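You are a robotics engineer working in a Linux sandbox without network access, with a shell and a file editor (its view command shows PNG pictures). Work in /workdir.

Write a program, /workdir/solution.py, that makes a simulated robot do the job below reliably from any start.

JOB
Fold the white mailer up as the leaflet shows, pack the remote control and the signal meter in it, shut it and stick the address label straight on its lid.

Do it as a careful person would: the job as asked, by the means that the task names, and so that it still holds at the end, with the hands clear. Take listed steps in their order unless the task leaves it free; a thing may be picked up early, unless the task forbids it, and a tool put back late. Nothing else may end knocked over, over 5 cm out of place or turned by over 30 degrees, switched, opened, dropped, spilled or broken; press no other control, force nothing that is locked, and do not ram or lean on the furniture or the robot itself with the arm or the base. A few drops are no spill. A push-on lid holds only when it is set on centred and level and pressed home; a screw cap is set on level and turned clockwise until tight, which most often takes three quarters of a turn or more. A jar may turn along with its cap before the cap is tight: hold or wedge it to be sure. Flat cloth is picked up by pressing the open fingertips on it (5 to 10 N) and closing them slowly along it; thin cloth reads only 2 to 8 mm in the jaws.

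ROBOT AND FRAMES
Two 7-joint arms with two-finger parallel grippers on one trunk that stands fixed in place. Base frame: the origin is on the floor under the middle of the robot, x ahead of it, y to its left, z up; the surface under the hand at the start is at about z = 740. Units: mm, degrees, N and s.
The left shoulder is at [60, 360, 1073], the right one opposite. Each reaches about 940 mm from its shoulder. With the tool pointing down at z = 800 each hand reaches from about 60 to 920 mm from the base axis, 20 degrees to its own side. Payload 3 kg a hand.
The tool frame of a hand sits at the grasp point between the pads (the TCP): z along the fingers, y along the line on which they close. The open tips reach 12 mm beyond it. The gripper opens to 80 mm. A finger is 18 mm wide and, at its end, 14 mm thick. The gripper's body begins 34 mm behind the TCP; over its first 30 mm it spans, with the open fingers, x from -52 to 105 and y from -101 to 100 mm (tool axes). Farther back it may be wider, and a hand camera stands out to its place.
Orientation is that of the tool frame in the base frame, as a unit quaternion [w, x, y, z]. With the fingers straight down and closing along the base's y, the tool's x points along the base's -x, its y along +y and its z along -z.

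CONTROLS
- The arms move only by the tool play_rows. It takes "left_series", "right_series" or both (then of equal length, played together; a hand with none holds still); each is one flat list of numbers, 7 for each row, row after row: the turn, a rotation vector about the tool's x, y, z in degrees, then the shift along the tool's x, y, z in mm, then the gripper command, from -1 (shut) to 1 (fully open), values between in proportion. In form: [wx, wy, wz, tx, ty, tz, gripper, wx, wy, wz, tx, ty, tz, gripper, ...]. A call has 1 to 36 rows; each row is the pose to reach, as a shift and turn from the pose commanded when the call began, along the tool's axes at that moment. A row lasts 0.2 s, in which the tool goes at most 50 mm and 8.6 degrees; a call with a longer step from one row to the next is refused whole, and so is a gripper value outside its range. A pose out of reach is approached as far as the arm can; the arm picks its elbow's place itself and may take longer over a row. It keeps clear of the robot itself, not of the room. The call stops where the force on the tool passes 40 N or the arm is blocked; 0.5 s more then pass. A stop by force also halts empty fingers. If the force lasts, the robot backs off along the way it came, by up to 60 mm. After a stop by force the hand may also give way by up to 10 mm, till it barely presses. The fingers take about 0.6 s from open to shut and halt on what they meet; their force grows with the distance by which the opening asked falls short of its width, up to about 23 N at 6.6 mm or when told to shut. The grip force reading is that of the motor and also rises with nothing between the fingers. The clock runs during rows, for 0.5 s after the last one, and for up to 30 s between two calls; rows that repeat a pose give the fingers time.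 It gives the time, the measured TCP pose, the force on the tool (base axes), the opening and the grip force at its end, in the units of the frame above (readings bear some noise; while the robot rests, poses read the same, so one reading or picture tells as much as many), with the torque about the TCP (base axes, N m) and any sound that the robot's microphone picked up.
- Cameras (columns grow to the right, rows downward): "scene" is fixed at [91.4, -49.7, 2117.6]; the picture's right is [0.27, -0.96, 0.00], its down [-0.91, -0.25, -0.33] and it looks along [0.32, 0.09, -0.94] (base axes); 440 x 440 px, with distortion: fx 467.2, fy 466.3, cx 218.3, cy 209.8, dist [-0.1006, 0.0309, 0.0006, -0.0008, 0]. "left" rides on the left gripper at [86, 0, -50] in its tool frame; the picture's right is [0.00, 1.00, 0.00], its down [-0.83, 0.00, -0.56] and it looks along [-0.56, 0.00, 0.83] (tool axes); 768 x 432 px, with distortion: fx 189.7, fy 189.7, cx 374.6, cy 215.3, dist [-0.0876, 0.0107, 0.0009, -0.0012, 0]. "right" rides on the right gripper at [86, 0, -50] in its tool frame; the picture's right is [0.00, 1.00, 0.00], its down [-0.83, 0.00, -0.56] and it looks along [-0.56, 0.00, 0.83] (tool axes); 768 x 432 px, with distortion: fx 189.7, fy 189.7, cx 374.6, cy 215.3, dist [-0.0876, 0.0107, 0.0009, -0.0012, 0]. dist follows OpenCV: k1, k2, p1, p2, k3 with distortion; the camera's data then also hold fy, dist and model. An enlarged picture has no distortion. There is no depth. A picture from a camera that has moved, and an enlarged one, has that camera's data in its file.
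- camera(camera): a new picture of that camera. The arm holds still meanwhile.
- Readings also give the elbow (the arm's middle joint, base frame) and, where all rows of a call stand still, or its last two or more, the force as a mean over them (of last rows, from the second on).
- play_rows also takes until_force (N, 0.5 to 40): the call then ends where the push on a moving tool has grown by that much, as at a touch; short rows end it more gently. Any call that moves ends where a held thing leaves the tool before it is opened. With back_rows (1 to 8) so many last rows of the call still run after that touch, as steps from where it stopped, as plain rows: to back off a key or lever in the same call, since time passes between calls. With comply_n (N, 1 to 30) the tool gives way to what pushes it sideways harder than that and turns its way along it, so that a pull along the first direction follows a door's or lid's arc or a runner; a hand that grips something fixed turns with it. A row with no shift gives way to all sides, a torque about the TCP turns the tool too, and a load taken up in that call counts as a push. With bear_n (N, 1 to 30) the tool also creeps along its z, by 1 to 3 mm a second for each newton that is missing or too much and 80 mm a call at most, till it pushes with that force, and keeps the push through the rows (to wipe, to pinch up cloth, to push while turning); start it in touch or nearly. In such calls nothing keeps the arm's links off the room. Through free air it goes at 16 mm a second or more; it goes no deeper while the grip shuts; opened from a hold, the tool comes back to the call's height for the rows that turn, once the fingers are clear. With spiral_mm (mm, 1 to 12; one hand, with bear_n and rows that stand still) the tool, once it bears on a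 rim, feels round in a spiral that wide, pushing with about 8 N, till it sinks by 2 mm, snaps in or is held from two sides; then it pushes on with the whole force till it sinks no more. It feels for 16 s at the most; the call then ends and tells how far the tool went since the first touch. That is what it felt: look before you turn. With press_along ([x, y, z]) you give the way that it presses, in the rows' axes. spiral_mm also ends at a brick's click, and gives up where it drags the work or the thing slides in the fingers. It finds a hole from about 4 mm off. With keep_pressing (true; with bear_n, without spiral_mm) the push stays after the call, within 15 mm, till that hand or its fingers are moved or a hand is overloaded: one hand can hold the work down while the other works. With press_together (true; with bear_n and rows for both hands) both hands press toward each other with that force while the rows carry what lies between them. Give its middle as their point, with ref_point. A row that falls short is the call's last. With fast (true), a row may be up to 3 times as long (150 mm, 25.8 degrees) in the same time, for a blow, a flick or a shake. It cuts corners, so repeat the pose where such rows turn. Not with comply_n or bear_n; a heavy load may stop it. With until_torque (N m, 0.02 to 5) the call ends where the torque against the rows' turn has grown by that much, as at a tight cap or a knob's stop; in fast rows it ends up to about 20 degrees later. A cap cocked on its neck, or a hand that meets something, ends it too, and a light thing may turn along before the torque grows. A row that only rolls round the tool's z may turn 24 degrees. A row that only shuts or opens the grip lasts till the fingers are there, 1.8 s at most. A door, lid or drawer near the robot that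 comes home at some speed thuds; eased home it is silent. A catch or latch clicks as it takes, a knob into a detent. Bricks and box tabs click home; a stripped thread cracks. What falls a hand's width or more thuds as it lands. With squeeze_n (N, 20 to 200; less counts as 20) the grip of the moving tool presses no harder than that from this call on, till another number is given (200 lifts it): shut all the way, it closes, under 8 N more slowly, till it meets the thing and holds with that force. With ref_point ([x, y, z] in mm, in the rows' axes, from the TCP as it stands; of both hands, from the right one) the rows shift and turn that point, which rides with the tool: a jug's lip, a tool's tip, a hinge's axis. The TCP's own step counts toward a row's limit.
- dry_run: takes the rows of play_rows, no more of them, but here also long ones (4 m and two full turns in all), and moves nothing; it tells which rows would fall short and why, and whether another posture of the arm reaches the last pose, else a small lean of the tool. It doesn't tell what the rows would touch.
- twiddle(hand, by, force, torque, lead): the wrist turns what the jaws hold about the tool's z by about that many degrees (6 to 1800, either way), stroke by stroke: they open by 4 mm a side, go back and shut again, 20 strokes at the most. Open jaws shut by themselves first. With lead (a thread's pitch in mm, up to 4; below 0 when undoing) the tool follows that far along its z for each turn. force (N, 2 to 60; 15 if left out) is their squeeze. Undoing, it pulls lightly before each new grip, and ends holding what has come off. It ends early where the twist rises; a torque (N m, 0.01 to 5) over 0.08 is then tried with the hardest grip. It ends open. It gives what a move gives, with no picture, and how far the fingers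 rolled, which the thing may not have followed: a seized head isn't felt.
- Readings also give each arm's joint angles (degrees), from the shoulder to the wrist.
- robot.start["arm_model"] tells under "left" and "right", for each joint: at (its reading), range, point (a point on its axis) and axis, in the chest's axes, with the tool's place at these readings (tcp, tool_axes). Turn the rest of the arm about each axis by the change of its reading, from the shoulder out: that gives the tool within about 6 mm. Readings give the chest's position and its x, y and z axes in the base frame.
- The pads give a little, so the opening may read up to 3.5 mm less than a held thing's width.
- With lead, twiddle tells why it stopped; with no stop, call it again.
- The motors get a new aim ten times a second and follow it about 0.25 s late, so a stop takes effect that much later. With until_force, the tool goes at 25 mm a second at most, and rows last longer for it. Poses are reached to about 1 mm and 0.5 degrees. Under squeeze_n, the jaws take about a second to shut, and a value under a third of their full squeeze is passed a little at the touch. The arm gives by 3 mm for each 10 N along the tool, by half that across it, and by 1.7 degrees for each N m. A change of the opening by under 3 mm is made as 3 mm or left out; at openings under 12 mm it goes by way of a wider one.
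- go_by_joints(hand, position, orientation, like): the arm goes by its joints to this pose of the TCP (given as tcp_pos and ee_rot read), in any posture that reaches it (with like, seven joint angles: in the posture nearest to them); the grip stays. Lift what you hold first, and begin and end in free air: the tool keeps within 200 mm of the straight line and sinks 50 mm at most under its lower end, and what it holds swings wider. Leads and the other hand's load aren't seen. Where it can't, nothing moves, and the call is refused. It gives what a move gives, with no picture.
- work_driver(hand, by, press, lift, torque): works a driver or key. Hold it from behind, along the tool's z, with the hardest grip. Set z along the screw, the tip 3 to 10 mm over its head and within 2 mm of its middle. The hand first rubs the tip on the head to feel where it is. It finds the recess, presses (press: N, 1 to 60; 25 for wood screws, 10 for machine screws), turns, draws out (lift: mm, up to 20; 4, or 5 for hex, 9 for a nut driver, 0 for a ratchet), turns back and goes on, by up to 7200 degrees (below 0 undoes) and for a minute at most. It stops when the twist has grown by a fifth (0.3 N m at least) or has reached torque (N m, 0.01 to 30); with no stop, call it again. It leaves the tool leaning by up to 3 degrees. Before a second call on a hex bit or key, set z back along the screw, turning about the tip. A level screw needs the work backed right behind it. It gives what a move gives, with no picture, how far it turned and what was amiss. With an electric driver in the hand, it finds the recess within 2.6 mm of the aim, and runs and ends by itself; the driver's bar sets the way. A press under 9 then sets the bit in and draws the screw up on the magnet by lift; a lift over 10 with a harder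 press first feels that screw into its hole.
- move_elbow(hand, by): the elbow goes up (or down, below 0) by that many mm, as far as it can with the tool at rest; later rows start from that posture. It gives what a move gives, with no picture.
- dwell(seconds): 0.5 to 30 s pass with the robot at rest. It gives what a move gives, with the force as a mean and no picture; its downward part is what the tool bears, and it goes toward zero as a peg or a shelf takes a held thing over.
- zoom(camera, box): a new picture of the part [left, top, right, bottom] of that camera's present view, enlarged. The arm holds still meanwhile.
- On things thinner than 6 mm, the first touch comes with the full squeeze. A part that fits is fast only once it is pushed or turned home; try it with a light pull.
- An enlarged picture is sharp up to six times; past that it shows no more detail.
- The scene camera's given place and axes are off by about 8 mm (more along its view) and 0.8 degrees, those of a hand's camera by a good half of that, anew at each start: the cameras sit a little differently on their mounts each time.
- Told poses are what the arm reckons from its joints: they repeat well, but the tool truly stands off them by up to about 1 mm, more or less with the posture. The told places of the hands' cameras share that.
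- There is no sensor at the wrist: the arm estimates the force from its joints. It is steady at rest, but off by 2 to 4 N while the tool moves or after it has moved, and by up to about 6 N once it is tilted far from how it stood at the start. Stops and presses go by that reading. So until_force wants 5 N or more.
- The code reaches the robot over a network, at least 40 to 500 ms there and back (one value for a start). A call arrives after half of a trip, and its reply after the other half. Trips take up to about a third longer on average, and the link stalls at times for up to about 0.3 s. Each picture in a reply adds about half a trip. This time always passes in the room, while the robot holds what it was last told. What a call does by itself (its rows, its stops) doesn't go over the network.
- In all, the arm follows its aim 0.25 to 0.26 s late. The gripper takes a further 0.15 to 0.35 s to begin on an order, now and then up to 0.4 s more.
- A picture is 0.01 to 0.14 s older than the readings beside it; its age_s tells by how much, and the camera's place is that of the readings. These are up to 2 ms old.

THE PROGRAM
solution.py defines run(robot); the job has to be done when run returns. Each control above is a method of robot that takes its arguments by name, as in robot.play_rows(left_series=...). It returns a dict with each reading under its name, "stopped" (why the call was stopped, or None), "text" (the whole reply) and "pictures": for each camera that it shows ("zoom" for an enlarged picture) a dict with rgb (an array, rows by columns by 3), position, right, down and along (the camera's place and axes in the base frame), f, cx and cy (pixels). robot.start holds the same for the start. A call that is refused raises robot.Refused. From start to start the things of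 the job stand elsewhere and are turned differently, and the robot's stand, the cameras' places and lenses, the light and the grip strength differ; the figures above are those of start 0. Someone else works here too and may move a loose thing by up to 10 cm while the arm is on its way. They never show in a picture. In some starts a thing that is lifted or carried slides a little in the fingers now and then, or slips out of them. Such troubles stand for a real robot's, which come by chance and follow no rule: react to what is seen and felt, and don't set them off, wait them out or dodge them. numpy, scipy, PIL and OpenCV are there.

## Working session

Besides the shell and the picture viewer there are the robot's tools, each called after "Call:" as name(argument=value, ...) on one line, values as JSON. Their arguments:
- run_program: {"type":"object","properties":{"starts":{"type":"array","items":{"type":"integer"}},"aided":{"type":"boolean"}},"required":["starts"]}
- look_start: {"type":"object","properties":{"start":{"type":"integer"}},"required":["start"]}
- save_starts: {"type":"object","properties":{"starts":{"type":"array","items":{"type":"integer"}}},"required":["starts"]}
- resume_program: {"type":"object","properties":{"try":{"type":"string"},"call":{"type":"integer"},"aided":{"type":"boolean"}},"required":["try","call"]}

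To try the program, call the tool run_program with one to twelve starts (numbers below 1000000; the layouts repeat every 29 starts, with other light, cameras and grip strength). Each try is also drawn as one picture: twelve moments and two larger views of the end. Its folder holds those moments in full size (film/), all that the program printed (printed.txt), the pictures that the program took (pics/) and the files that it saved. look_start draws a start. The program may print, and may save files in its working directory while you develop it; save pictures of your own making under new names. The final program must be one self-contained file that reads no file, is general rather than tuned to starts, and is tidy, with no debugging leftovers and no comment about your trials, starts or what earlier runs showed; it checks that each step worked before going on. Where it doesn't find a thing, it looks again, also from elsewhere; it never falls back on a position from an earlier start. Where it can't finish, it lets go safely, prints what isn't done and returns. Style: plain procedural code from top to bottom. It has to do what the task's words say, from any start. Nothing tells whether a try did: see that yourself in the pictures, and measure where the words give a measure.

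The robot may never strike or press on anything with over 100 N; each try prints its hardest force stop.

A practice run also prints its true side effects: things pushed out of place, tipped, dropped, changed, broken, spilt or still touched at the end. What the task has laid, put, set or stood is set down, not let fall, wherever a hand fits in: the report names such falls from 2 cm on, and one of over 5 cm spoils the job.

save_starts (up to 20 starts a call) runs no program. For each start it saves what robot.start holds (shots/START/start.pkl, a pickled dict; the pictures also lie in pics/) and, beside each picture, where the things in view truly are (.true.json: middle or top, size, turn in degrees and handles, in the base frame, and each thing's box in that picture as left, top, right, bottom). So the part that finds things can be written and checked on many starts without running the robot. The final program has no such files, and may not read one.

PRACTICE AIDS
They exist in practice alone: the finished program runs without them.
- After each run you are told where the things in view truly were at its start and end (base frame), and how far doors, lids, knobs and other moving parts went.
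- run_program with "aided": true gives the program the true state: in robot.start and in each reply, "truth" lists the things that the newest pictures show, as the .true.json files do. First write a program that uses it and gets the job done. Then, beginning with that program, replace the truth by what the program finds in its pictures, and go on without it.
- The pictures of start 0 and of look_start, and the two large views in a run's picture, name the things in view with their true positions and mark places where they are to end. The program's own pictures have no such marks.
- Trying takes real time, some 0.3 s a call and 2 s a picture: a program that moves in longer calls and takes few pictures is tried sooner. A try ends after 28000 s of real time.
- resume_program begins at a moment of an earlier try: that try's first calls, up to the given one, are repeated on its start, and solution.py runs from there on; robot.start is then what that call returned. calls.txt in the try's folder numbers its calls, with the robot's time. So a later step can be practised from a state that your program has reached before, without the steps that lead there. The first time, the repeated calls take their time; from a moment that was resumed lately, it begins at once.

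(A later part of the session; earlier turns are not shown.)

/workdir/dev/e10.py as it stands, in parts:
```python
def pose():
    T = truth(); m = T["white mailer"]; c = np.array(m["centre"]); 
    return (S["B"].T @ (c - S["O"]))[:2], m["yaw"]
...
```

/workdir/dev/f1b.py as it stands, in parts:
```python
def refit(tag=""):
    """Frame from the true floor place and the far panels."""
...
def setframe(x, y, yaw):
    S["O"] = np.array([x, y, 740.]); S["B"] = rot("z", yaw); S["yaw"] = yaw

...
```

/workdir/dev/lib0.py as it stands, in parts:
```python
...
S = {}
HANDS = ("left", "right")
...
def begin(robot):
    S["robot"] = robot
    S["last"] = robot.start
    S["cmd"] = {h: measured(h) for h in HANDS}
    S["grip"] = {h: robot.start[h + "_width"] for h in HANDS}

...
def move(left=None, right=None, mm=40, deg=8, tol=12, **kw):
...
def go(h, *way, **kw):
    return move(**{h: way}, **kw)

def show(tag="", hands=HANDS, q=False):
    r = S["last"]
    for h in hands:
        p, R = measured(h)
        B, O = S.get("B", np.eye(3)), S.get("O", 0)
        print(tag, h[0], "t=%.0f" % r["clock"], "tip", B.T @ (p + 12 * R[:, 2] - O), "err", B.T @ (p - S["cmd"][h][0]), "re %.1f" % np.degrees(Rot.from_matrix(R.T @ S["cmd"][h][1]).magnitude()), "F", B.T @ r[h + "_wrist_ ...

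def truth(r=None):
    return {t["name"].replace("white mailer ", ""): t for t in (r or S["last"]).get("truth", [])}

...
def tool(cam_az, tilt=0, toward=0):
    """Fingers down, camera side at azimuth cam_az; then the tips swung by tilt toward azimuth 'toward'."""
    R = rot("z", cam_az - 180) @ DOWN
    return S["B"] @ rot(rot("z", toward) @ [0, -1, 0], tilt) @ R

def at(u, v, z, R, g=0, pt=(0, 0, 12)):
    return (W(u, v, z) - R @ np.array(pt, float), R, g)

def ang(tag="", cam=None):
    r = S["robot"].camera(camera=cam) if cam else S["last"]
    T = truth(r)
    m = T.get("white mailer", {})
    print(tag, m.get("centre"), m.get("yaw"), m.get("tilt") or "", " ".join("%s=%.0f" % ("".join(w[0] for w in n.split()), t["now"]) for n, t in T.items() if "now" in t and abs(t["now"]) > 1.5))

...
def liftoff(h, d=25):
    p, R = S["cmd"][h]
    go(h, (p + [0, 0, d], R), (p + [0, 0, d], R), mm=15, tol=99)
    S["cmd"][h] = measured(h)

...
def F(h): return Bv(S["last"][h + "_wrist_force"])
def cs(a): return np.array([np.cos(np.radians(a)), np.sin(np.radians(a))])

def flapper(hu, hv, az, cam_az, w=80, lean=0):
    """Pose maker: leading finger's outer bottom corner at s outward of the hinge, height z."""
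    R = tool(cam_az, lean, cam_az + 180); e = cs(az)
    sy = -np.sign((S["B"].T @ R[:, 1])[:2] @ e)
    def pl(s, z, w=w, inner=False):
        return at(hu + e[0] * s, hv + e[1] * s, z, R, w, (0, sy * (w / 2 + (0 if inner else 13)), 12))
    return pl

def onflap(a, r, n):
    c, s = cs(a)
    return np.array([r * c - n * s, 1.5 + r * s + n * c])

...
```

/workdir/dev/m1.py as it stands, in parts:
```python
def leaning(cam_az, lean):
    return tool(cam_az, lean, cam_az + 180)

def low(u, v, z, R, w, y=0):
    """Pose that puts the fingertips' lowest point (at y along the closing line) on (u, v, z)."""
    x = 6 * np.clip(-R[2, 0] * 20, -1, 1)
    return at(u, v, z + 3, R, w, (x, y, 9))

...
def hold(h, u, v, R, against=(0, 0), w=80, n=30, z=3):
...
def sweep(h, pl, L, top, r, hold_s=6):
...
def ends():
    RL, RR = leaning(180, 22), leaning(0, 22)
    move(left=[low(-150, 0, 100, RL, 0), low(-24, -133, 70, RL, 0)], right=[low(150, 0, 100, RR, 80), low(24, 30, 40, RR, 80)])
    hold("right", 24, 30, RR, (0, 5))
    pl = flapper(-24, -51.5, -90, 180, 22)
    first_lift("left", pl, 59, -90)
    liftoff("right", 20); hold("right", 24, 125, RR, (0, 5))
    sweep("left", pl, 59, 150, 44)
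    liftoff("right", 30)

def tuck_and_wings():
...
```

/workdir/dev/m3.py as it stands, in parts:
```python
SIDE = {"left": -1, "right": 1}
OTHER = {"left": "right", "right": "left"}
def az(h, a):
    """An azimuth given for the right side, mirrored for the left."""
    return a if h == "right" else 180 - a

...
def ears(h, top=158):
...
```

```bash
cd /workdir; python - <<'EOF'
import pickle
s=pickle.load(open('shots/1/start.pkl','rb'))
for h in ('left','right'):
    m=s['arm_model'][h]
    js=m['joints'] if isinstance(m,dict) and 'joints' in m else m
    print(h,[j['range'] for j in js] if isinstance(js,list) else js)
s=open('dev/m1.py').read()
s=s.replace('sweep("left", pl, 59, 150, 44)','sweep("left", pl, 59, 159, 44)')
open('dev/m1.py','w').write(s)
EOF
cat > dev/m2.py <<'EOF'

def posture(h, pose):
    p, R = pose[:2]; s = SIDE[h]
    a = s * np.degrees(np.arctan2(p[1] + s * 360, p[0] - 60))
    cam = (s * np.degrees(np.arctan2(R[1, 0], R[0, 0])) + 180 + 90) % 360 - 90
    q = Rot.from_matrix(R).as_quat()
    S["last"] = S["robot"].go_by_joints(hand=h, position=[float(x) for x in p], orientation=[float(x) for x in q[[3, 0, 1, 2]]], like=[float(a), -10, 0, 145, 0, 40, float(a - cam)])
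    S["cmd"][h] = (p, R); show("posture", [h], True)

def zfold(x):
    def wing(th, lid, w=0, n=4):
        p = np.array([51.5, 1.5]) + 59 * cs(th) + 26 * cs(lid) + n * cs(lid + 90)
        return at(84.5, *p, leaning(270, lid), w)
    RH = leaning(270, 24)
    move(left=[at(-170, 100, 140, tool(270), 80)], right=[wing(0, 0, 30, 90)])
    go("right", wing(0, 0, 30), mm=20); go("right", *[wing(0, 0)] * 4)
    setframe(x, -20, -90); go("right", wing(0, 0), mm=15); ang("dragged")
    posture("left", low(-110, -10, 140, leaning(270, 10), 80)); go("left", low(-40, -22, 80, RH, 80))
    hold("left", -40, -22, RH, (0, -4), n=27)
    go("right", *[wing(t, np.interp(t, (0, 30, 70, 160), (0, 14, 8, 10))) for t in np.linspace(5, 159, 34)], mm=10)
    S["last"] = S["robot"].dwell(seconds=6); print(F("right"), end=""); ang("held")
    go("right", *[wing(t, 10) for t in range(150, 89, -10)], mm=12)
    go("right", *[wing(90, 10, 30)] * 3, wing(90, 10, 30, 80)); liftoff("left", 30); go("left", low(-40, -26, 130, leaning(270, 10), 80)); refit("free")
EOF
cat > dev/m4.py <<'EOF'

def abc(h):
    T = truth(); return [T.get(h + n, {}).get("now") for n in (" outer wall", " wall top", " inner wall")]

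def hems():
    pls = {h: flapper(SIDE[h] * 158.3, 22, az(h, 0), 270) for h in HANDS}; L = 58.7
    def both(f, **kw): return move(**{h: f(pls[h]) for h in HANDS}, **kw)
    both(lambda pl: [pl(L + 9, 130), pl(L + 9, 8)])
    both(lambda pl: [pl(L + 8, 0.4), pl(L + 2, 0.4), pl(L - 1, 0.4), pl(L - 3, 0.4)], mm=7); print("F", F("left"), F("right"))
    both(lambda pl: [pl(*onflap(a, L - 3, -1.1)) for a in range(0, 51, 5)], mm=9); print("F", F("left"), F("right"), abc("left"), abc("right"))
    both(lambda pl: [pl(*onflap(50, L + 6, -1.1)), pl(L + 8, 0.6 * L), pl(L + 8, 120)], mm=12); print(abc("left"), abc("right")); refit("")

def roll(h):
    o = OTHER[h]; s = SIDE[h]
    RP = leaning(az(o, 0), 18)
    P = lambda z, w: at(-s * 64, -53, z, RP, w)
    pl = flapper(0, 0, az(h, 0), 270)
    move(**{o: [P(120, 36)], h: [pl(226, 120, 0)]}); go(o, P(38, 36), mm=20); go(o, *[P(38, 0)] * 4); refit("pinched")
    go(h, pl(226, 2))
    for way in ([(213, 2, 0), (210, 16, 20)], [(204, 32, 50)], [(184, 62, 80)], [(141, 88, 80)], [(112, 98, 80), (87, 101, 80)], [(58, 88, 80)], [(49, 68, 60)], [(45, 54, 50)], [(51, 40, 34)], [(63, 30, 22)], [(72, 26, 13)]):
        go(h, *[pl(*w) for w in way], mm=6); print(way[-1], abc(h), F(h), truth()["white mailer"].get("tilt"))
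    go(h, *[at(s * 92.3, 0, 24, tool(270), 0)] * 6); print(abc(h), F(h), S["last"][h + "_width"], S["last"].get("sound"))
    go(h, *[at(s * 92.3, 0, 24, tool(270), 40)] * 4); print(abc(h)); ang()
EOF
cat > dev/t.py <<'EOF'

def run(robot):
    begin(robot); refit(); ends(); tuck_and_wings(); zfold(430)
    ears("right"); refit(); ears("left"); ang("end", "left"); S["last"] = robot.dwell(seconds=0.5); refit()
EOF
cat dev/lib0.py dev/f1b.py dev/m1.py dev/m2.py dev/m3.py dev/m4.py dev/t.py > solution.py
```

```text
left {'at': [8.13, 6.12, 4.12, 111.27, -0.48, 62.67, 12.44], 'range': [[-164.0, 164.0], [-99.0, 99.0], [-164.0, 164.0], [6.0, 174.0], [-164.0, 164.0], [-33.0, 179.0], [-209.0, 119.0]], 'point': [[60.0, 360.0, 0.0], [60.0, 360.0, 0.0], [93.3, 355.2, 314.2], [173.5, 337.8, 305.4], [543.7, 256.8, 202.2], [543.7, 256.8, 202.2], [629.5, 237.9, 95.1]], 'axis': [[0.0, 0.0, -1.0], [0.1414, 0.99, 0.0], [-0.1055, 0.0151, -0.9943], [0.2116, 0.9773, -0.0076], [-0.8672, 0.1914, 0.4597], [0.2154, 0.9765, -0.0002], [0.0007, 0.0001, 1.0]], 'slides': [False, False, False, False, False, False, False], 'tcp': [629.5, 237.9, -4.9], 'tool_axes': [[-1.0, 0.0, 0.0007], [0.0, 1.0, -0.0001], [-0.0007, -0.0001, -1.0]]}
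right {'at': [4.14, 3.99, -0.35, 121.5, 0.01, 54.47, 3.67], 'range': [[-164.0, 164.0], [-99.0, 99.0], [-164.0, 164.0], [6.0, 174.0], [-164.0, 164.0], [-33.0, 179.0], [-209.0, 119.0]], 'point': [[60.0, -360.0, 0.0], [60.0, -360.0, 0.0], [81.9, -358.4, 315.2], [164.0, -353.0, 309.5], [523.8, -329.2, 153.8], [523.8, -329.2, 153.8], [611.7, -323.5, 46.8]], 'axis': [[0.0, 0.0, 1.0], [-0.0721, 0.9974, 0.0], [0.0693, 0.005, 0.9976], [-0.066, 0.9978, -0.0004], [0.8125, 0.0535, -0.5805], [-0.0659, 0.9978, -0.0002], [0.0008, -0.0002, -1.0]], 'slides': [False, False, False, False, False, False, False], 'tcp': [611.8, -323.5, -53.2], 'tool_axes': [[-1.0, -0.0018, -0.0008], [-0.0018, 1.0, -0.0002], [0.0008, -0.0002, -1.0]]}
```

Call:
resume_program(try="029_start1", call=10, aided=true)

```text
start 1: the program ran to its end; ended at 131 s after 47 calls; force stops 0; side effects: mailer right dust is still touched; picture: runs/043_start1/film.png
truly, at the start (base frame, mm): white mailer middle [376.0, -50.0, 741.0], turned -88.0 degrees; remote control middle [443.0, 286.0, 748.0], turned -112.0 degrees; white mailer inside top [380.0, -50.0, 743.0], turned -88.0 degrees; signal meter middle [667.0, 296.0, 748.0], turned -174.0 degrees; address label middle [560.0, -399.0, 815.0], turned -82.0 degrees; label feeder middle [601.0, -393.0, 777.0], turned -82.0 degrees; white mailer right lid wing middle [540.0, -151.0, 741.0], turned to 0.0 degrees (shut 90.0, open 0.0); white mailer right back ear middle [459.0, -162.0, 741.0], turned to 0.0 degrees (shut 90.0, open 0.0); leaflet middle [790.0, -65.0, 873.0], turned -85.0 degrees; white mailer right inner wall middle [381.0, -240.0, 741.0], turned to -0.0 degrees (shut 90.0, open 0.0); white mailer right wall top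 middle [380.0, -208.0, 741.0], turned to -0.0 degrees (shut 90.0, open 0.0); white mailer left lid wing middle [534.0, 61.0, 741.0], turned to 0.0 degrees (shut 90.0, open 0.0); white mailer right outer wall middle [380.0, -175.0, 741.0], turned to -0.0 degrees (shut 90.0, open 0.0); white mailer tuck flap middle [612.0, -43.0, 741.0], turned to -0.0 degrees (shut 90.0, open 0.0); white mailer lid middle [537.0, -45.0, 741.0], turned to -0.0 degrees (shut 90.0, open 0.0); white mailer left back ear middle [453.0, 67.0, 741.0], turned to 0.0 degrees (shut 90.0, open 0.0)
truly, at the end (base frame, mm): white mailer middle [430.0, -20.0, 742.0], turned -90.0 degrees; remote control middle [443.0, 286.0, 748.0], turned -112.0 degrees; white mailer inside top [434.0, -20.0, 743.0], turned -90.0 degrees; signal meter middle [667.0, 296.0, 748.0], turned -174.0 degrees; address label middle [560.0, -399.0, 815.0], turned -82.0 degrees; white mailer right lid wing middle [590.0, -105.0, 763.0], turned to 89.7 degrees (shut 90.0, open 0.0); white mailer right back ear middle [509.0, -135.0, 742.0], turned to 0.5 degrees (shut 90.0, open 0.0); white mailer lid middle [590.0, -20.0, 742.0], turned to -0.0 degrees (shut 90.0, open 0.0); white mailer back wall middle [511.0, -20.0, 742.0], turned to -0.0 degrees (shut 90.0, open 0.0); white mailer tuck flap middle [651.0, -21.0, 765.0], turned to 65.0 degrees (shut 90.0, open 0.0); white mailer right outer wall middle [429.0, -145.0, 742.0], turned to 0.0 degrees (shut 90.0, open 0.0); white mailer left outer wall middle [430.0, 106.0, 742.0], turned to 0.0 degrees (shut 90.0, open 0.0); white mailer left wall top middle [430.0, 139.0, 742.0], turned to 0.0 degrees (shut 90.0, open 0.0); white mailer right wall top middle [429.0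, -178.0, 742.0], turned to 0.0 degrees (shut 90.0, open 0.0); white mailer front wall middle [377.0, -20.0, 771.0], turned to 87.9 degrees (shut 90.0, open 0.0); white mailer left back ear middle [510.0, 95.0, 742.0], turned to 0.1 degrees (shut 90.0, open 0.0)
truly, parts that move: white mailer right lid wing turns from 90 (shut) to 0 (open) degrees: 0 at the start, 0 to 152 on the way, 89.7 at the end; white mailer right back ear turns from 90 (shut) to 0 (open) degrees: 0 at the start, 0 to 0.5 on the way, 0.5 at the end; white mailer right inner wall turns from 90 (shut) to 0 (open) degrees: -0 at the start, -0 to -0 on the way, 0 at the end; white mailer right wall top turns from 90 (shut) to 0 (open) degrees: -0 at the start, -0 to -0 on the way, 0 at the end; white mailer left lid wing turns from 90 (shut) to 0 (open) degrees: 0 at the start, 0 to 150.1 on the way, 88 at the end; white mailer right outer wall turns from 90 (shut) to 0 (open) degrees: -0 at the start, -0 to 0.5 on the way, 0 at the end; white mailer tuck flap turns from 90 (shut) to 0 (open) degrees: -0 at the start, -0 to 112.4 on the way, 65 at the end; white mailer lid turns from 90 (shut) to 0 (open) degrees: -0 at the start, -0 to -0 on the way, -0 at the end
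 [337.0, -20.0, 742.0] -90.0  
hold [ 0.7 -5.7 29.5] [-0.8  3.5 29.7] [17.1 29.5  6.2]
z [-0.9 -0.9  0.7]
push 6.9 ov 4.6
F [-2.3 -9.4  4.6]
lifted [337.0, -20.0, 741.0] -90.0  fw=46
rest [337.0, -20.0, 741.0] -90.0  fw=19
hold [ 2.6 -6.1 30. ] [ 0.2  1.6 28. ] [ 17.4 126.    6.5]
F [ -1.1 -13.5  10.3]
held [336.0, -21.0, 741.0] -90.0  fw=152 lfe=-40 rfe=-40
rest [336.0, -21.0, 742.0] -90.0  fw=88 lfe=-17 rfe=-17
 [334.0, -21.0, 742.0] -90.0  fw=88
hold [-1.3 -6.1 29.5] [-0.6 -3.6 31.4] [-17.9  90.2   6. ]
z [-0.2 -0.5 -1. ]
push 7.4 ov 4.4
F [-0.7  7.2  0.3]
lifted [334.0, -21.0, 741.0] -90.0  tf=48 fw=88
rest [334.0, -21.0, 742.0] -90.0  tf=19 fw=88
F [-0.2  3.   1.7]
held [334.0, -21.0, 741.0] -90.0  tf=112 fw=88
rest [334.0, -21.0, 741.0] -90.0  tf=65 fw=88
 [334.0, -21.0, 742.0] -90.0  tf=65 fw=88 lfe=-17
F [-9.8  1.   1.5] [10.4 -0.4  1.7]
F [-8.2 -0.2  5.3] [ 9.4 -1.7  3.7]
lifted [334.0, -20.0, 742.0] -90.0  rlw=43 llw=44 tf=65
rest [334.0, -20.0, 742.0] -90.0  llw=17 rlw=17 tf=65
F [-1.  -0.1  1.6] [ 0.7 -1.   2.2]
held [331.0, -20.0, 742.0] -90.0  rlw=152 llw=150 tf=65
rest [330.0, -21.0, 742.0] -90.0  rlw=89 llw=88 tf=65
dragged [430.0, -20.0, 742.0] -90.0  rlw=90 tf=65 lfe=-17
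posture l t=130 tip [-110.4   -4.   141.4] err [-0.3 -0.4  0.3] re 0.4 F [0.4 1.3 1.3] w 80.0 [ 22   1  14 151 -18  21  52]
NOTE {'left hand out of reach, approached as far as the arm can': 'row 1 (row 1: the arm would meet the other arm; short by 18.0 mm and 3.0 degrees)'}
OFF l t=131 tip [-100.5   -4.9  132.8] err [-60.5  12.8  50.8] re 12.1 F [-0.4  0.9  1.3] w 80.0 [ 23   3  14 151 -25  18  60]
OFF r t=131 tip [ 84.5 136.2   6. ] err [ 0.  -0.4  0.5] re 0.4 F [-0.8 -1.  -0.6] w 2.8 [ 35  35  -7 121  11  24  19]
```

```bash
cd /workdir; ls dev runs | head -100; cat dev/lib0.py
```

```text
dev:
e1.py
e10.py
e2.py
e3.py
e4.py
e5.py
e6.py
e7.py
e8.py
e9.py
f1.py
f1b.py
f2.py
f2b.py
lib0.py
m1.py
m2.py
m3.py
m4.py
mont.py
t.py
t1.py
t2.py
t3.py
vis0.py

runs:
003_start0
004_start0
005_start1
006_start1
007_start1
008_start1
009_start1
010_start1
011_start1
012_start1
013_start1
014_start1
015_start2
016_start22
017_start22
018_start22
019_start22
020_start18
021_start2
022_start2
023_start2
024_start2
025_start2
026_start2
027_start2
028_start1
029_start1
030_start1
031_start1
032_start1
033_start1
034_start1
035_start1
036_start1
037_start1
038_start1
039_start1
040_start1
041_start1
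042_start1
043_start1
import numpy as np, cv2, time, pickle
from scipy.spatial.transform import Rotation as Rot
np.set_printoptions(precision=1, suppress=True, linewidth=200)
S = {}
HANDS = ("left", "right")
DOWN = np.array([[-1., 0, 0], [0, 1, 0], [0, 0, -1]])

def rot(axis, deg):
    a = np.array({"x": [1, 0, 0], "y": [0, 1, 0], "z": [0, 0, 1]}[axis] if isinstance(axis, str) else axis, float)
    return Rot.from_rotvec(a / np.linalg.norm(a) * np.radians(deg)).as_matrix()

def measured(h, r=None):
    r = r or S["last"]
    q = r[h + "_ee_rot"]
    return np.array(r[h + "_tcp_pos"], float), Rot.from_quat([q[1], q[2], q[3], q[0]]).as_matrix()

def begin(robot):
    S["robot"] = robot
    S["last"] = robot.start
    S["cmd"] = {h: measured(h) for h in HANDS}
    S["grip"] = {h: robot.start[h + "_width"] for h in HANDS}

def steps(h, way, mm, deg):
    p, R = S["cmd"][h]; g = S["grip"][h]
    out = []
    for w in way:
        p1, R1 = np.array(w[0], float), w[1]
        g1 = w[2] if len(w) > 2 else g
        rv = Rot.from_matrix(R.T @ R1).as_rotvec()
        n = max(1, int(np.ceil(max(np.linalg.norm(p1 - p) / mm, np.degrees(np.linalg.norm(rv)) / deg))))
        for k in range(1, n + 1):
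            out.append((p + (p1 - p) * k / n, R @ Rot.from_rotvec(rv * k / n).as_matrix(), g1))
        p, R, g = p1, R1, g1
    return out

def move(left=None, right=None, mm=40, deg=8, tol=12, **kw):
    rows = {h: steps(h, w, mm, deg) for h, w in (("left", left), ("right", right)) if w is not None}
    n = max(len(v) for v in rows.values())
    for v in rows.values():
        v += [v[-1]] * (n - len(v))
    for i in range(0, n, 36):
        args = {}
        for h, v in rows.items():
            p0, R0 = S["cmd"][h]
            args[h + "_series"] = [float(x) for p, R, g in v[i:i + 36] for x in
                                   (*Rot.from_matrix(R0.T @ R).as_rotvec(degrees=True), *(R0.T @ (p - p0)), np.clip(g / 40 - 1, -1, 1))]
        r = S["last"] = S["robot"].play_rows(**args, **kw)
        for h, v in rows.items():
            p, R, g = v[i:i + 36][-1]
            S["cmd"][h] = measured(h) if r["stopped"] or "bear_n" in kw else (p, R)
            S["grip"][h] = g
        extra = {k: v for k, v in r.items() if not k.startswith(("left_", "right_", "chest", "left joints", "right joints")) and k not in ("stopped", "text", "clock", "truth", "pictures")}
        extra = {k: v for k, v in extra.items() if not k.startswith("stop")}
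        if extra: print("NOTE", str(extra)[:300])
        if r["stopped"]:
            print("STOPPED:", r["stopped"][:70])
            if "until_force" not in kw: show(); raise SystemExit
            break
        if any(np.linalg.norm(measured(h)[0] - S["cmd"][h][0]) > tol for h in rows):
            show('OFF', q=True); raise SystemExit
    return r

def go(h, *way, **kw):
    return move(**{h: way}, **kw)

def show(tag="", hands=HANDS, q=False):
    r = S["last"]
    for h in hands:
        p, R = measured(h)
        B, O = S.get("B", np.eye(3)), S.get("O", 0)
        print(tag, h[0], "t=%.0f" % r["clock"], "tip", B.T @ (p + 12 * R[:, 2] - O), "err", B.T @ (p - S["cmd"][h][0]), "re %.1f" % np.degrees(Rot.from_matrix(R.T @ S["cmd"][h][1]).magnitude()), "F", B.T @ r[h + "_wrist_force"], "w", r[h + "_width"], np.round(r[h + "_joint angles"]).astype(int) if q else "")

def truth(r=None):
    return {t["name"].replace("white mailer ", ""): t for t in (r or S["last"]).get("truth", [])}

def angles(r=None):
    return {n: t["now"] for n, t in truth(r).items() if "now" in t}

def frame_from_truth(r=None):
    T = truth(r); m = T["white mailer"]
    c = np.array(m["centre"], float); yaw = m["yaw"]
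    for n, ref in (("right inner wall", 0), ("left inner wall", 180), ("tuck flap", 90)):
        if n in T and abs(T[n]["now"]) < 1 and abs(T[n]["centre"][2] - 741) < 2:
            d = np.array(T[n]["centre"]) - c
            yaw = np.degrees(np.arctan2(d[1], d[0])) - ref
            break
    S["O"] = np.array([c[0], c[1], 740.]); S["B"] = rot("z", yaw)
    print("frame", c, yaw)

def W(u, v, z):
    return S["O"] + S["B"] @ np.array([u, v, z], float)

def tool(cam_az, tilt=0, toward=0):
    """Fingers down, camera side at azimuth cam_az; then the tips swung by tilt toward azimuth 'toward'."""
    R = rot("z", cam_az - 180) @ DOWN
    return S["B"] @ rot(rot("z", toward) @ [0, -1, 0], tilt) @ R

def at(u, v, z, R, g=0, pt=(0, 0, 12)):
    return (W(u, v, z) - R @ np.array(pt, float), R, g)

def ang(tag="", cam=None):
    r = S["robot"].camera(camera=cam) if cam else S["last"]
    T = truth(r)
    m = T.get("white mailer", {})
    print(tag, m.get("centre"), m.get("yaw"), m.get("tilt") or "", " ".join("%s=%.0f" % ("".join(w[0] for w in n.split()), t["now"]) for n, t in T.items() if "now" in t and abs(t["now"]) > 1.5))

def tip(h):
    p, R = measured(h)
    return S["B"].T @ (p + 12 * R[:, 2] - S["O"])

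def press(h, n, rows=6, **kw):
    p, R = S["cmd"][h]
    return go(h, *[(p, R)] * rows, bear_n=n, keep_pressing=True, **kw)

def liftoff(h, d=25):
    p, R = S["cmd"][h]
    go(h, (p + [0, 0, d], R), (p + [0, 0, d], R), mm=15, tol=99)
    S["cmd"][h] = measured(h)

def Bv(v): return S["B"].T @ np.array(v)
def F(h): return Bv(S["last"][h + "_wrist_force"])
def cs(a): return np.array([np.cos(np.radians(a)), np.sin(np.radians(a))])

def flapper(hu, hv, az, cam_az, w=80, lean=0):
    """Pose maker: leading finger's outer bottom corner at s outward of the hinge, height z."""
    R = tool(cam_az, lean, cam_az + 180); e = cs(az)
    sy = -np.sign((S["B"].T @ R[:, 1])[:2] @ e)
    def pl(s, z, w=w, inner=False):
        return at(hu + e[0] * s, hv + e[1] * s, z, R, w, (0, sy * (w / 2 + (0 if inner else 13)), 12))
    return pl

def onflap(a, r, n):
    c, s = cs(a)
    return np.array([r * c - n * s, 1.5 + r * s + n * c])

def lift(h, pl, L, top=55, ov=5):
    go(h, pl(L + 14, 12)); go(h, pl(L + 10, 0.8), mm=4)
    go(h, pl(L - ov, 0.6), mm=4); print("lift F", F(h))
    go(h, *[pl(*onflap(a, L - ov, -0.9)) for a in range(0, top + 1, 5)], mm=4); print("lift F", F(h)); ang("lifted")
    go(h, pl(*onflap(top, L + 8, -0.9)), pl(L + 15, L * 0.8), mm=8); ang("rest")

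def sweep_pt(a, L, d=12, ov=3):
    if a <= 90: return onflap(a, L - ov, -1.5) - [0, d]
    return onflap(a, L - d - ov, -1.5)
```

```bash
cd /workdir; cat dev/f1b.py dev/m1.py dev/m2.py dev/m3.py dev/m4.py dev/t.py; cat runs/043_start1/calls.txt | tail -40
```

```text
def refit(tag=""):
    """Frame from the true floor place and the far panels."""
    T = truth(); m = T["white mailer"]; c = np.array(m["centre"], float)
    pts = [(np.array(T[n]["centre"][:2]), np.array(q)) for n, q in (("left inner wall", (-190, 0)), ("right inner wall", (190, 0)), ("left wall top", (-158.3, 0)), ("right wall top", (158.3, 0)), ("left outer wall", (-125.3, 0)), ("right outer wall", (125.3, 0)))
           if n in T and T[n]["centre"][2] < 744]
    yaw = m["yaw"]
    if pts:
        pts.append((c[:2], np.zeros(2)))
        A = np.array([p for p, q in pts]); Q = np.array([q for p, q in pts], float)
        d = ((A - A.mean(0)) * (Q - Q.mean(0))[:, :1]).sum(0); yaw = np.degrees(np.arctan2(d[1], d[0]))
        c[:2] = A.mean(0) - cs(yaw) * Q[:, 0].mean()
    S["O"] = np.array([c[0], c[1], 740.]); S["B"] = rot("z", yaw); S["yaw"] = yaw
    ang(tag)

def setframe(x, y, yaw):
    S["O"] = np.array([x, y, 740.]); S["B"] = rot("z", yaw); S["yaw"] = yaw

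def overview():
    move(left=[at(-190, 40, 230, tool(180), 0)], right=[at(190, 40, 230, tool(0), 0)])
    S["robot"].camera(camera="right"); S["last"] = S["robot"].dwell(seconds=0.5); refit("seen")

def shift(x, y, yaw):
    def both(d, z): return dict(left=[at(-149.2 - d, 66.8 + d, z, tool(180), 0)], right=[at(149.2 + d, -66.8 - d, z, tool(0), 0)])
    move(**both(8, 60)); move(**both(8, 6)); move(**both(8, 0.8), mm=4); move(**both(0, 0.8), mm=4)
    a = np.array([*S["O"][:2], S["yaw"]]); b = np.array([x, y, yaw]); L, R = [], []
    for t in np.linspace(0, 1, 9)[1:]:
        setframe(*(a + (b - a) * t)); w = both(0, 0.8); L += w["left"]; R += w["right"]
    move(left=L, right=R, mm=15, deg=4)
    move(**both(5, 0.8), mm=4); move(**both(5, 40)); refit("shifted")

def pair_fold(flaps, hold=6):
    """flaps: {hand: (pose maker, length, end angle, radius)}"""
    def both(f, **kw): return move(**{h: f(*v) for h, v in flaps.items()}, **kw)
    both(lambda pl, L, top, r: [pl(L + 9, 70, 0), pl(L + 9, 8, 0)])
    both(lambda pl, L, top, r: [pl(L + 8, 0.7, 0), pl(L + 2, 0.7, 0), pl(L - 1, 0.7, 0), pl(L - 3.5, 0.7, 0)], mm=7); print("F", F("left"), F("right"))
    both(lambda pl, L, top, r: [pl(*onflap(a, L - 3.5, -0.8), 0) for a in range(0, 46, 5)], mm=9); print("F", F("left"), F("right")); ang("lifted")
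    both(lambda pl, L, top, r: [pl(*onflap(45, L + 6, -0.8), 0), pl(L + 8, 0.6 * L, 0), pl(L + 8, 3, 0)], mm=12); ang("rest")
    def path(pl, L, top, r):
        out = []
        for k in np.linspace(0, 1, 29):
            a = 15 + 75 * min(1, k / 0.6) + (top - 90) * max(0, (k - 0.6) / 0.4)
            if a <= 90: p = onflap(a, L - 2, -1.5) - [0, min(L - 2 - r, 10 + (L - 12 - r) * max(0, a - 45) / 45)]
            else: p = onflap(a, r, -1.5)
            out.append(pl(*p, float(np.clip((a - 40) * 1.2, 0, 80))))
        return out
    both(path, mm=12); S["last"] = S["robot"].dwell(seconds=hold); print("F", F("left"), F("right")); ang("held")
    both(lambda *v: path(*v)[::-1][:12:2] + [v[0](20, v[3], 80), v[0](20, 90, 80)], mm=20); refit("rest")

def pinch_pose(hv, hz, a, r, cam, u, w):
    """Hand astride a panel that leaves the line (hv, hz) at the angle a from +v."""
    c, s = cs(a)
    return at(u, hv + r * c, hz + r * s, tool(cam, 90 - a, -90), w)

def zfold():
    def far(th, be, ga, w=0, r=18):
        p = np.array([51.5, 1.5]) + 59 * cs(th) + 99.6 * cs(th + be)
        return pinch_pose(*p, th + be + ga, r, 0, 22, w)
    def near(a, w=0, r=22, dz=0): return pinch_pose(-51.5, 1.5 + dz, 180 - a, r, 180, -22, w)
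    move(left=[near(80, 40, 90), near(80, 40)], right=[far(0, 0, 72, 40, 90), far(0, 0, 72, 40)])
    move(left=[near(80)] * 4, right=[far(0, 0, 72)] * 4); show("pinched"); ang()
    move(left=[near(72, dz=-1.5)], right=[far(a, 0, 72 - 0.6 * a) for a in range(0, 61, 5)], mm=15); print(F("left"), F("right")); ang("up")
    for way in ([(50, -5, 40), (40, -12, 45), (32, -22, 55), (40, -40, 65)], [(60, -60, 65), (90, -75, 55)], [(115, -85, 48), (140, -90, 38)]):
        go("right", *[far(*w) for w in way], mm=10); print(F("left"), F("right")); ang(way[-1])
    S["last"] = S["robot"].dwell(seconds=6); ang("held")
    move(left=[near(72, dz=-1.5), near(84)], right=[far(115, -70, 45), far(84, -50, 60)], mm=12); print(F("left"), F("right")); ang("back")
    move(left=[near(84, 30)] * 3 + [near(84, 30, 90)], right=[far(84, -50, 60, 30)] * 3 + [far(84, -50, 60, 30, 80)]); refit("free")


def leaning(cam_az, lean):
    return tool(cam_az, lean, cam_az + 180)

def low(u, v, z, R, w, y=0):
    """Pose that puts the fingertips' lowest point (at y along the closing line) on (u, v, z)."""
    x = 6 * np.clip(-R[2, 0] * 20, -1, 1)
    return at(u, v, z + 3, R, w, (x, y, 9))

def flapper(hu, hv, az, cam_az, lean=0):
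    R = leaning(cam_az, lean); e = cs(az)
    sy = -np.sign((S["B"].T @ R[:, 1])[:2] @ e)
    return lambda s, z, w=0: low(hu + e[0] * s, hv + e[1] * s, z, R, w, sy * (w / 2 + 13))

def hold(h, u, v, R, against=(0, 0), w=80, n=30, z=3):
    go(h, low(u, v, z + 12, R, w)); go(h, low(u, v, z - 1, R, w), mm=5)
    down = [float(x) for x in -R[2]]
    press(h, n, press_along=down); f = F(h)
    p, R1 = S["cmd"][h]
    q = p + S["B"] @ np.r_[(f[:2] - against) / 3, 0]
    go(h, (q, R1), (q, R1), (q, R1), bear_n=n, keep_pressing=True, press_along=down)
    print("hold", f, F(h), tip(h))

def first_lift(h, pl, L, az, top=50):
    out = S["B"] @ np.r_[cs(az), 0]
    push = lambda: np.dot(S["last"][h + "_wrist_force"], out)
    go(h, pl(L + 9, 70), pl(L + 9, 8)); go(h, pl(L + 7, 0.3), pl(L + 3, 0.3), mm=7); f0 = push(); print("z", F(h))
    ov = 3
    go(h, pl(L - ov, 0.3), mm=3); f1 = push() - f0
    ov += np.clip((11 - f1) / 2.5, -2, 4); print("push %.1f ov %.1f" % (f1, ov))
    go(h, *[pl(*onflap(a, L - ov, -1.2)) for a in range(0, top + 1, 5)], mm=9); print("F", F(h)); ang("lifted")
    go(h, pl(*onflap(top, L + 6, -1.2)), pl(L + 8, 0.6 * L), pl(L + 8, 2), mm=12); ang("rest")

def sweep(h, pl, L, top, r, hold_s=6):
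    path = []
    for k in np.linspace(0, 1, 29):
        a = 11 + 79 * min(1, k / 0.6) + (top - 90) * max(0, (k - 0.6) / 0.4)
        if a <= 90: p = onflap(a, L - 3, -1.5) - [0, min(L - 3 - r, 8 + (L - 11 - r) * max(0, a - 45) / 45)]
        else: p = onflap(a, r, -1.5)
        path.append(pl(*p, float(np.clip((a - 40) * 1.2, 0, 80))))
    go(h, *path, mm=12); S["last"] = S["robot"].dwell(seconds=hold_s); print("F", F(h)); ang("held")
    go(h, *path[::-1][:12:2], pl(28, r, 80), pl(28, 90, 80), mm=20); ang("rest")

def ends():
    RL, RR = leaning(180, 22), leaning(0, 22)
    move(left=[low(-150, 0, 100, RL, 0), low(-24, -133, 70, RL, 0)], right=[low(150, 0, 100, RR, 80), low(24, 30, 40, RR, 80)])
    hold("right", 24, 30, RR, (0, 5))
    pl = flapper(-24, -51.5, -90, 180, 22)
    first_lift("left", pl, 59, -90)
    liftoff("right", 20); hold("right", 24, 125, RR, (0, 5))
    sweep("left", pl, 59, 159, 44)
    liftoff("right", 30)

def tuck_and_wings():
    RL, RR = leaning(180, 22), leaning(0, 22)
    move(left=[low(-24, -100, 110, RL, 80), low(-24, 90, 110, RL, 80), low(-24, 90, 40, RL, 80)], right=[low(24, 285, 70, RR, 0)]); refit("")
    hold("left", -24, 90, RL, (0, -5))
    pl = flapper(24, 210.1, 90, 0, 22)
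    first_lift("right", pl, 52.4, 90)
    sweep("right", pl, 52.4, 115, 38)
    liftoff("left", 90); refit("")
    move(left=[at(-180, 170, 110, tool(-90), 0)], right=[at(180, 170, 110, tool(-90), 0)])
    pair_fold({"left": (flapper(-84.5, 170, 180, -90), 48.5, 152, 27), "right": (flapper(84.5, 170, 0, -90), 48.5, 152, 27)})

def posture(h, pose):
    p, R = pose[:2]; s = SIDE[h]
    a = s * np.degrees(np.arctan2(p[1] + s * 360, p[0] - 60))
    cam = (s * np.degrees(np.arctan2(R[1, 0], R[0, 0])) + 180 + 90) % 360 - 90
    q = Rot.from_matrix(R).as_quat()
    S["last"] = S["robot"].go_by_joints(hand=h, position=[float(x) for x in p], orientation=[float(x) for x in q[[3, 0, 1, 2]]], like=[float(a), -10, 0, 145, 0, 40, float(a - cam)])
    S["cmd"][h] = (p, R); show("posture", [h], True)

def zfold(x):
    def wing(th, lid, w=0, n=4):
        p = np.array([51.5, 1.5]) + 59 * cs(th) + 26 * cs(lid) + n * cs(lid + 90)
        return at(84.5, *p, leaning(270, lid), w)
    RH = leaning(270, 24)
    move(left=[at(-170, 100, 140, tool(270), 80)], right=[wing(0, 0, 30, 90)])
    go("right", wing(0, 0, 30), mm=20); go("right", *[wing(0, 0)] * 4)
    setframe(x, -20, -90); go("right", wing(0, 0), mm=15); ang("dragged")
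    posture("left", low(-110, -10, 140, leaning(270, 10), 80)); go("left", low(-40, -22, 80, RH, 80))
    hold("left", -40, -22, RH, (0, -4), n=27)
    go("right", *[wing(t, np.interp(t, (0, 30, 70, 160), (0, 14, 8, 10))) for t in np.linspace(5, 159, 34)], mm=10)
    S["last"] = S["robot"].dwell(seconds=6); print(F("right"), end=""); ang("held")
    go("right", *[wing(t, 10) for t in range(150, 89, -10)], mm=12)
    go("right", *[wing(90, 10, 30)] * 3, wing(90, 10, 30, 80)); liftoff("left", 30); go("left", low(-40, -26, 130, leaning(270, 10), 80)); refit("free")

SIDE = {"left": -1, "right": 1}
OTHER = {"left": "right", "right": "left"}

def az(h, a):
    """An azimuth given for the right side, mirrored for the left."""
    return a if h == "right" else 180 - a

def ear_pose(h, back, phi, z=28, rho=33, gap=0):
    s, b = SIDE[h], 1 if back else -1
    turn = np.clip(25 + phi * 0.8, 25, 90) if back else 90
    R = leaning(az(h, -turn), np.clip(60 - phi, 0, 60) / 5 if back else 0)
    d = np.array([s * cs(phi)[0], -b * cs(phi)[1], 0]); n = np.array([s * cs(phi)[1], b * cs(phi)[0], 0])
    x, y = (S["B"].T @ R)[:, :2].T
    c = np.array([s * 92.3, b * 51.5, z]) + rho * d + (1.5 + gap + 9 * abs(x @ n) + 6.5 * abs(y @ n)) * n
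    return at(*c, R, 80, (0, -46.5 * np.sign(y[0] * s), 12))

def ears(h, top=158):
    o = OTHER[h]; s = SIDE[h]
    move(**{o: [at(-s * 200, 0, 130, tool(az(o, 0)), 64), low(-s * 180, 0, 40, tool(az(o, 0)), 64)], h: [at(s * 200, 0, 130, tool(270), 80)]})
    hold(o, -s * 180, 0, tool(az(o, 0)), w=64)
    for back in (True, False):
        go(h, ear_pose(h, back, -15, 110, gap=12), ear_pose(h, back, -15, gap=12))
        go(h, *[ear_pose(h, back, a) for a in np.linspace(-15, top, 20)], mm=12)
        S["last"] = S["robot"].dwell(seconds=6); print(F(h), end=""); ang("held")
        go(h, *[ear_pose(h, back, a) for a in (140, 120, 100, 80, 70)], ear_pose(h, back, 70, 110), mm=20); ang("rest")
    liftoff(o, 90)

def abc(h):
    T = truth(); return [T.get(h + n, {}).get("now") for n in (" outer wall", " wall top", " inner wall")]

def hems():
    pls = {h: flapper(SIDE[h] * 158.3, 22, az(h, 0), 270) for h in HANDS}; L = 58.7
    def both(f, **kw): return move(**{h: f(pls[h]) for h in HANDS}, **kw)
    both(lambda pl: [pl(L + 9, 130), pl(L + 9, 8)])
    both(lambda pl: [pl(L + 8, 0.4), pl(L + 2, 0.4), pl(L - 1, 0.4), pl(L - 3, 0.4)], mm=7); print("F", F("left"), F("right"))
    both(lambda pl: [pl(*onflap(a, L - 3, -1.1)) for a in range(0, 51, 5)], mm=9); print("F", F("left"), F("right"), abc("left"), abc("right"))
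    both(lambda pl: [pl(*onflap(50, L + 6, -1.1)), pl(L + 8, 0.6 * L), pl(L + 8, 120)], mm=12); print(abc("left"), abc("right")); refit("")

def roll(h):
    o = OTHER[h]; s = SIDE[h]
    RP = leaning(az(o, 0), 18)
    P = lambda z, w: at(-s * 64, -53, z, RP, w)
    pl = flapper(0, 0, az(h, 0), 270)
    move(**{o: [P(120, 36)], h: [pl(226, 120, 0)]}); go(o, P(38, 36), mm=20); go(o, *[P(38, 0)] * 4); refit("pinched")
    go(h, pl(226, 2))
    for way in ([(213, 2, 0), (210, 16, 20)], [(204, 32, 50)], [(184, 62, 80)], [(141, 88, 80)], [(112, 98, 80), (87, 101, 80)], [(58, 88, 80)], [(49, 68, 60)], [(45, 54, 50)], [(51, 40, 34)], [(63, 30, 22)], [(72, 26, 13)]):
        go(h, *[pl(*w) for w in way], mm=6); print(way[-1], abc(h), F(h), truth()["white mailer"].get("tilt"))
    go(h, *[at(s * 92.3, 0, 24, tool(270), 0)] * 6); print(abc(h), F(h), S["last"][h + "_width"], S["last"].get("sound"))
    go(h, *[at(s * 92.3, 0, 24, tool(270), 40)] * 4); print(abc(h)); ang()

def run(robot):
    begin(robot); refit(); ends(); tuck_and_wings(); zfold(430)
    ears("right"); refit(); ears("left"); ang("end", "left"); S["last"] = robot.dwell(seconds=0.5); refit()
18 26.0 s play_rows
19 28.8 s play_rows
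20 30.8 s play_rows
21 31.9 s play_rows
22 33.1 s play_rows
23 34.3 s play_rows
24 36.0 s play_rows
25 37.2 s play_rows
26 43.6 s play_rows
27 50.1 s dwell
28 52.9 s play_rows
29 54.1 s play_rows
30 56.4 s play_rows
31 57.1 s play_rows
32 58.3 s play_rows
33 60.1 s play_rows
34 61.2 s play_rows
35 62.4 s play_rows
36 63.7 s play_rows
37 64.9 s play_rows
38 67.7 s play_rows
39 69.6 s play_rows
40 76.0 s play_rows
41 82.5 s dwell
42 86.0 s play_rows
43 87.9 s play_rows
44 90.9 s play_rows
45 92.4 s play_rows
46 94.0 s play_rows
47 96.6 s play_rows
48 98.3 s play_rows
49 107.7 s play_rows
50 114.3 s dwell
51 117.2 s play_rows
52 119.2 s play_rows
53 121.5 s play_rows
54 123.2 s play_rows
55 125.2 s play_rows
56 130.1 s go_by_joints
57 130.8 s play_rows
```

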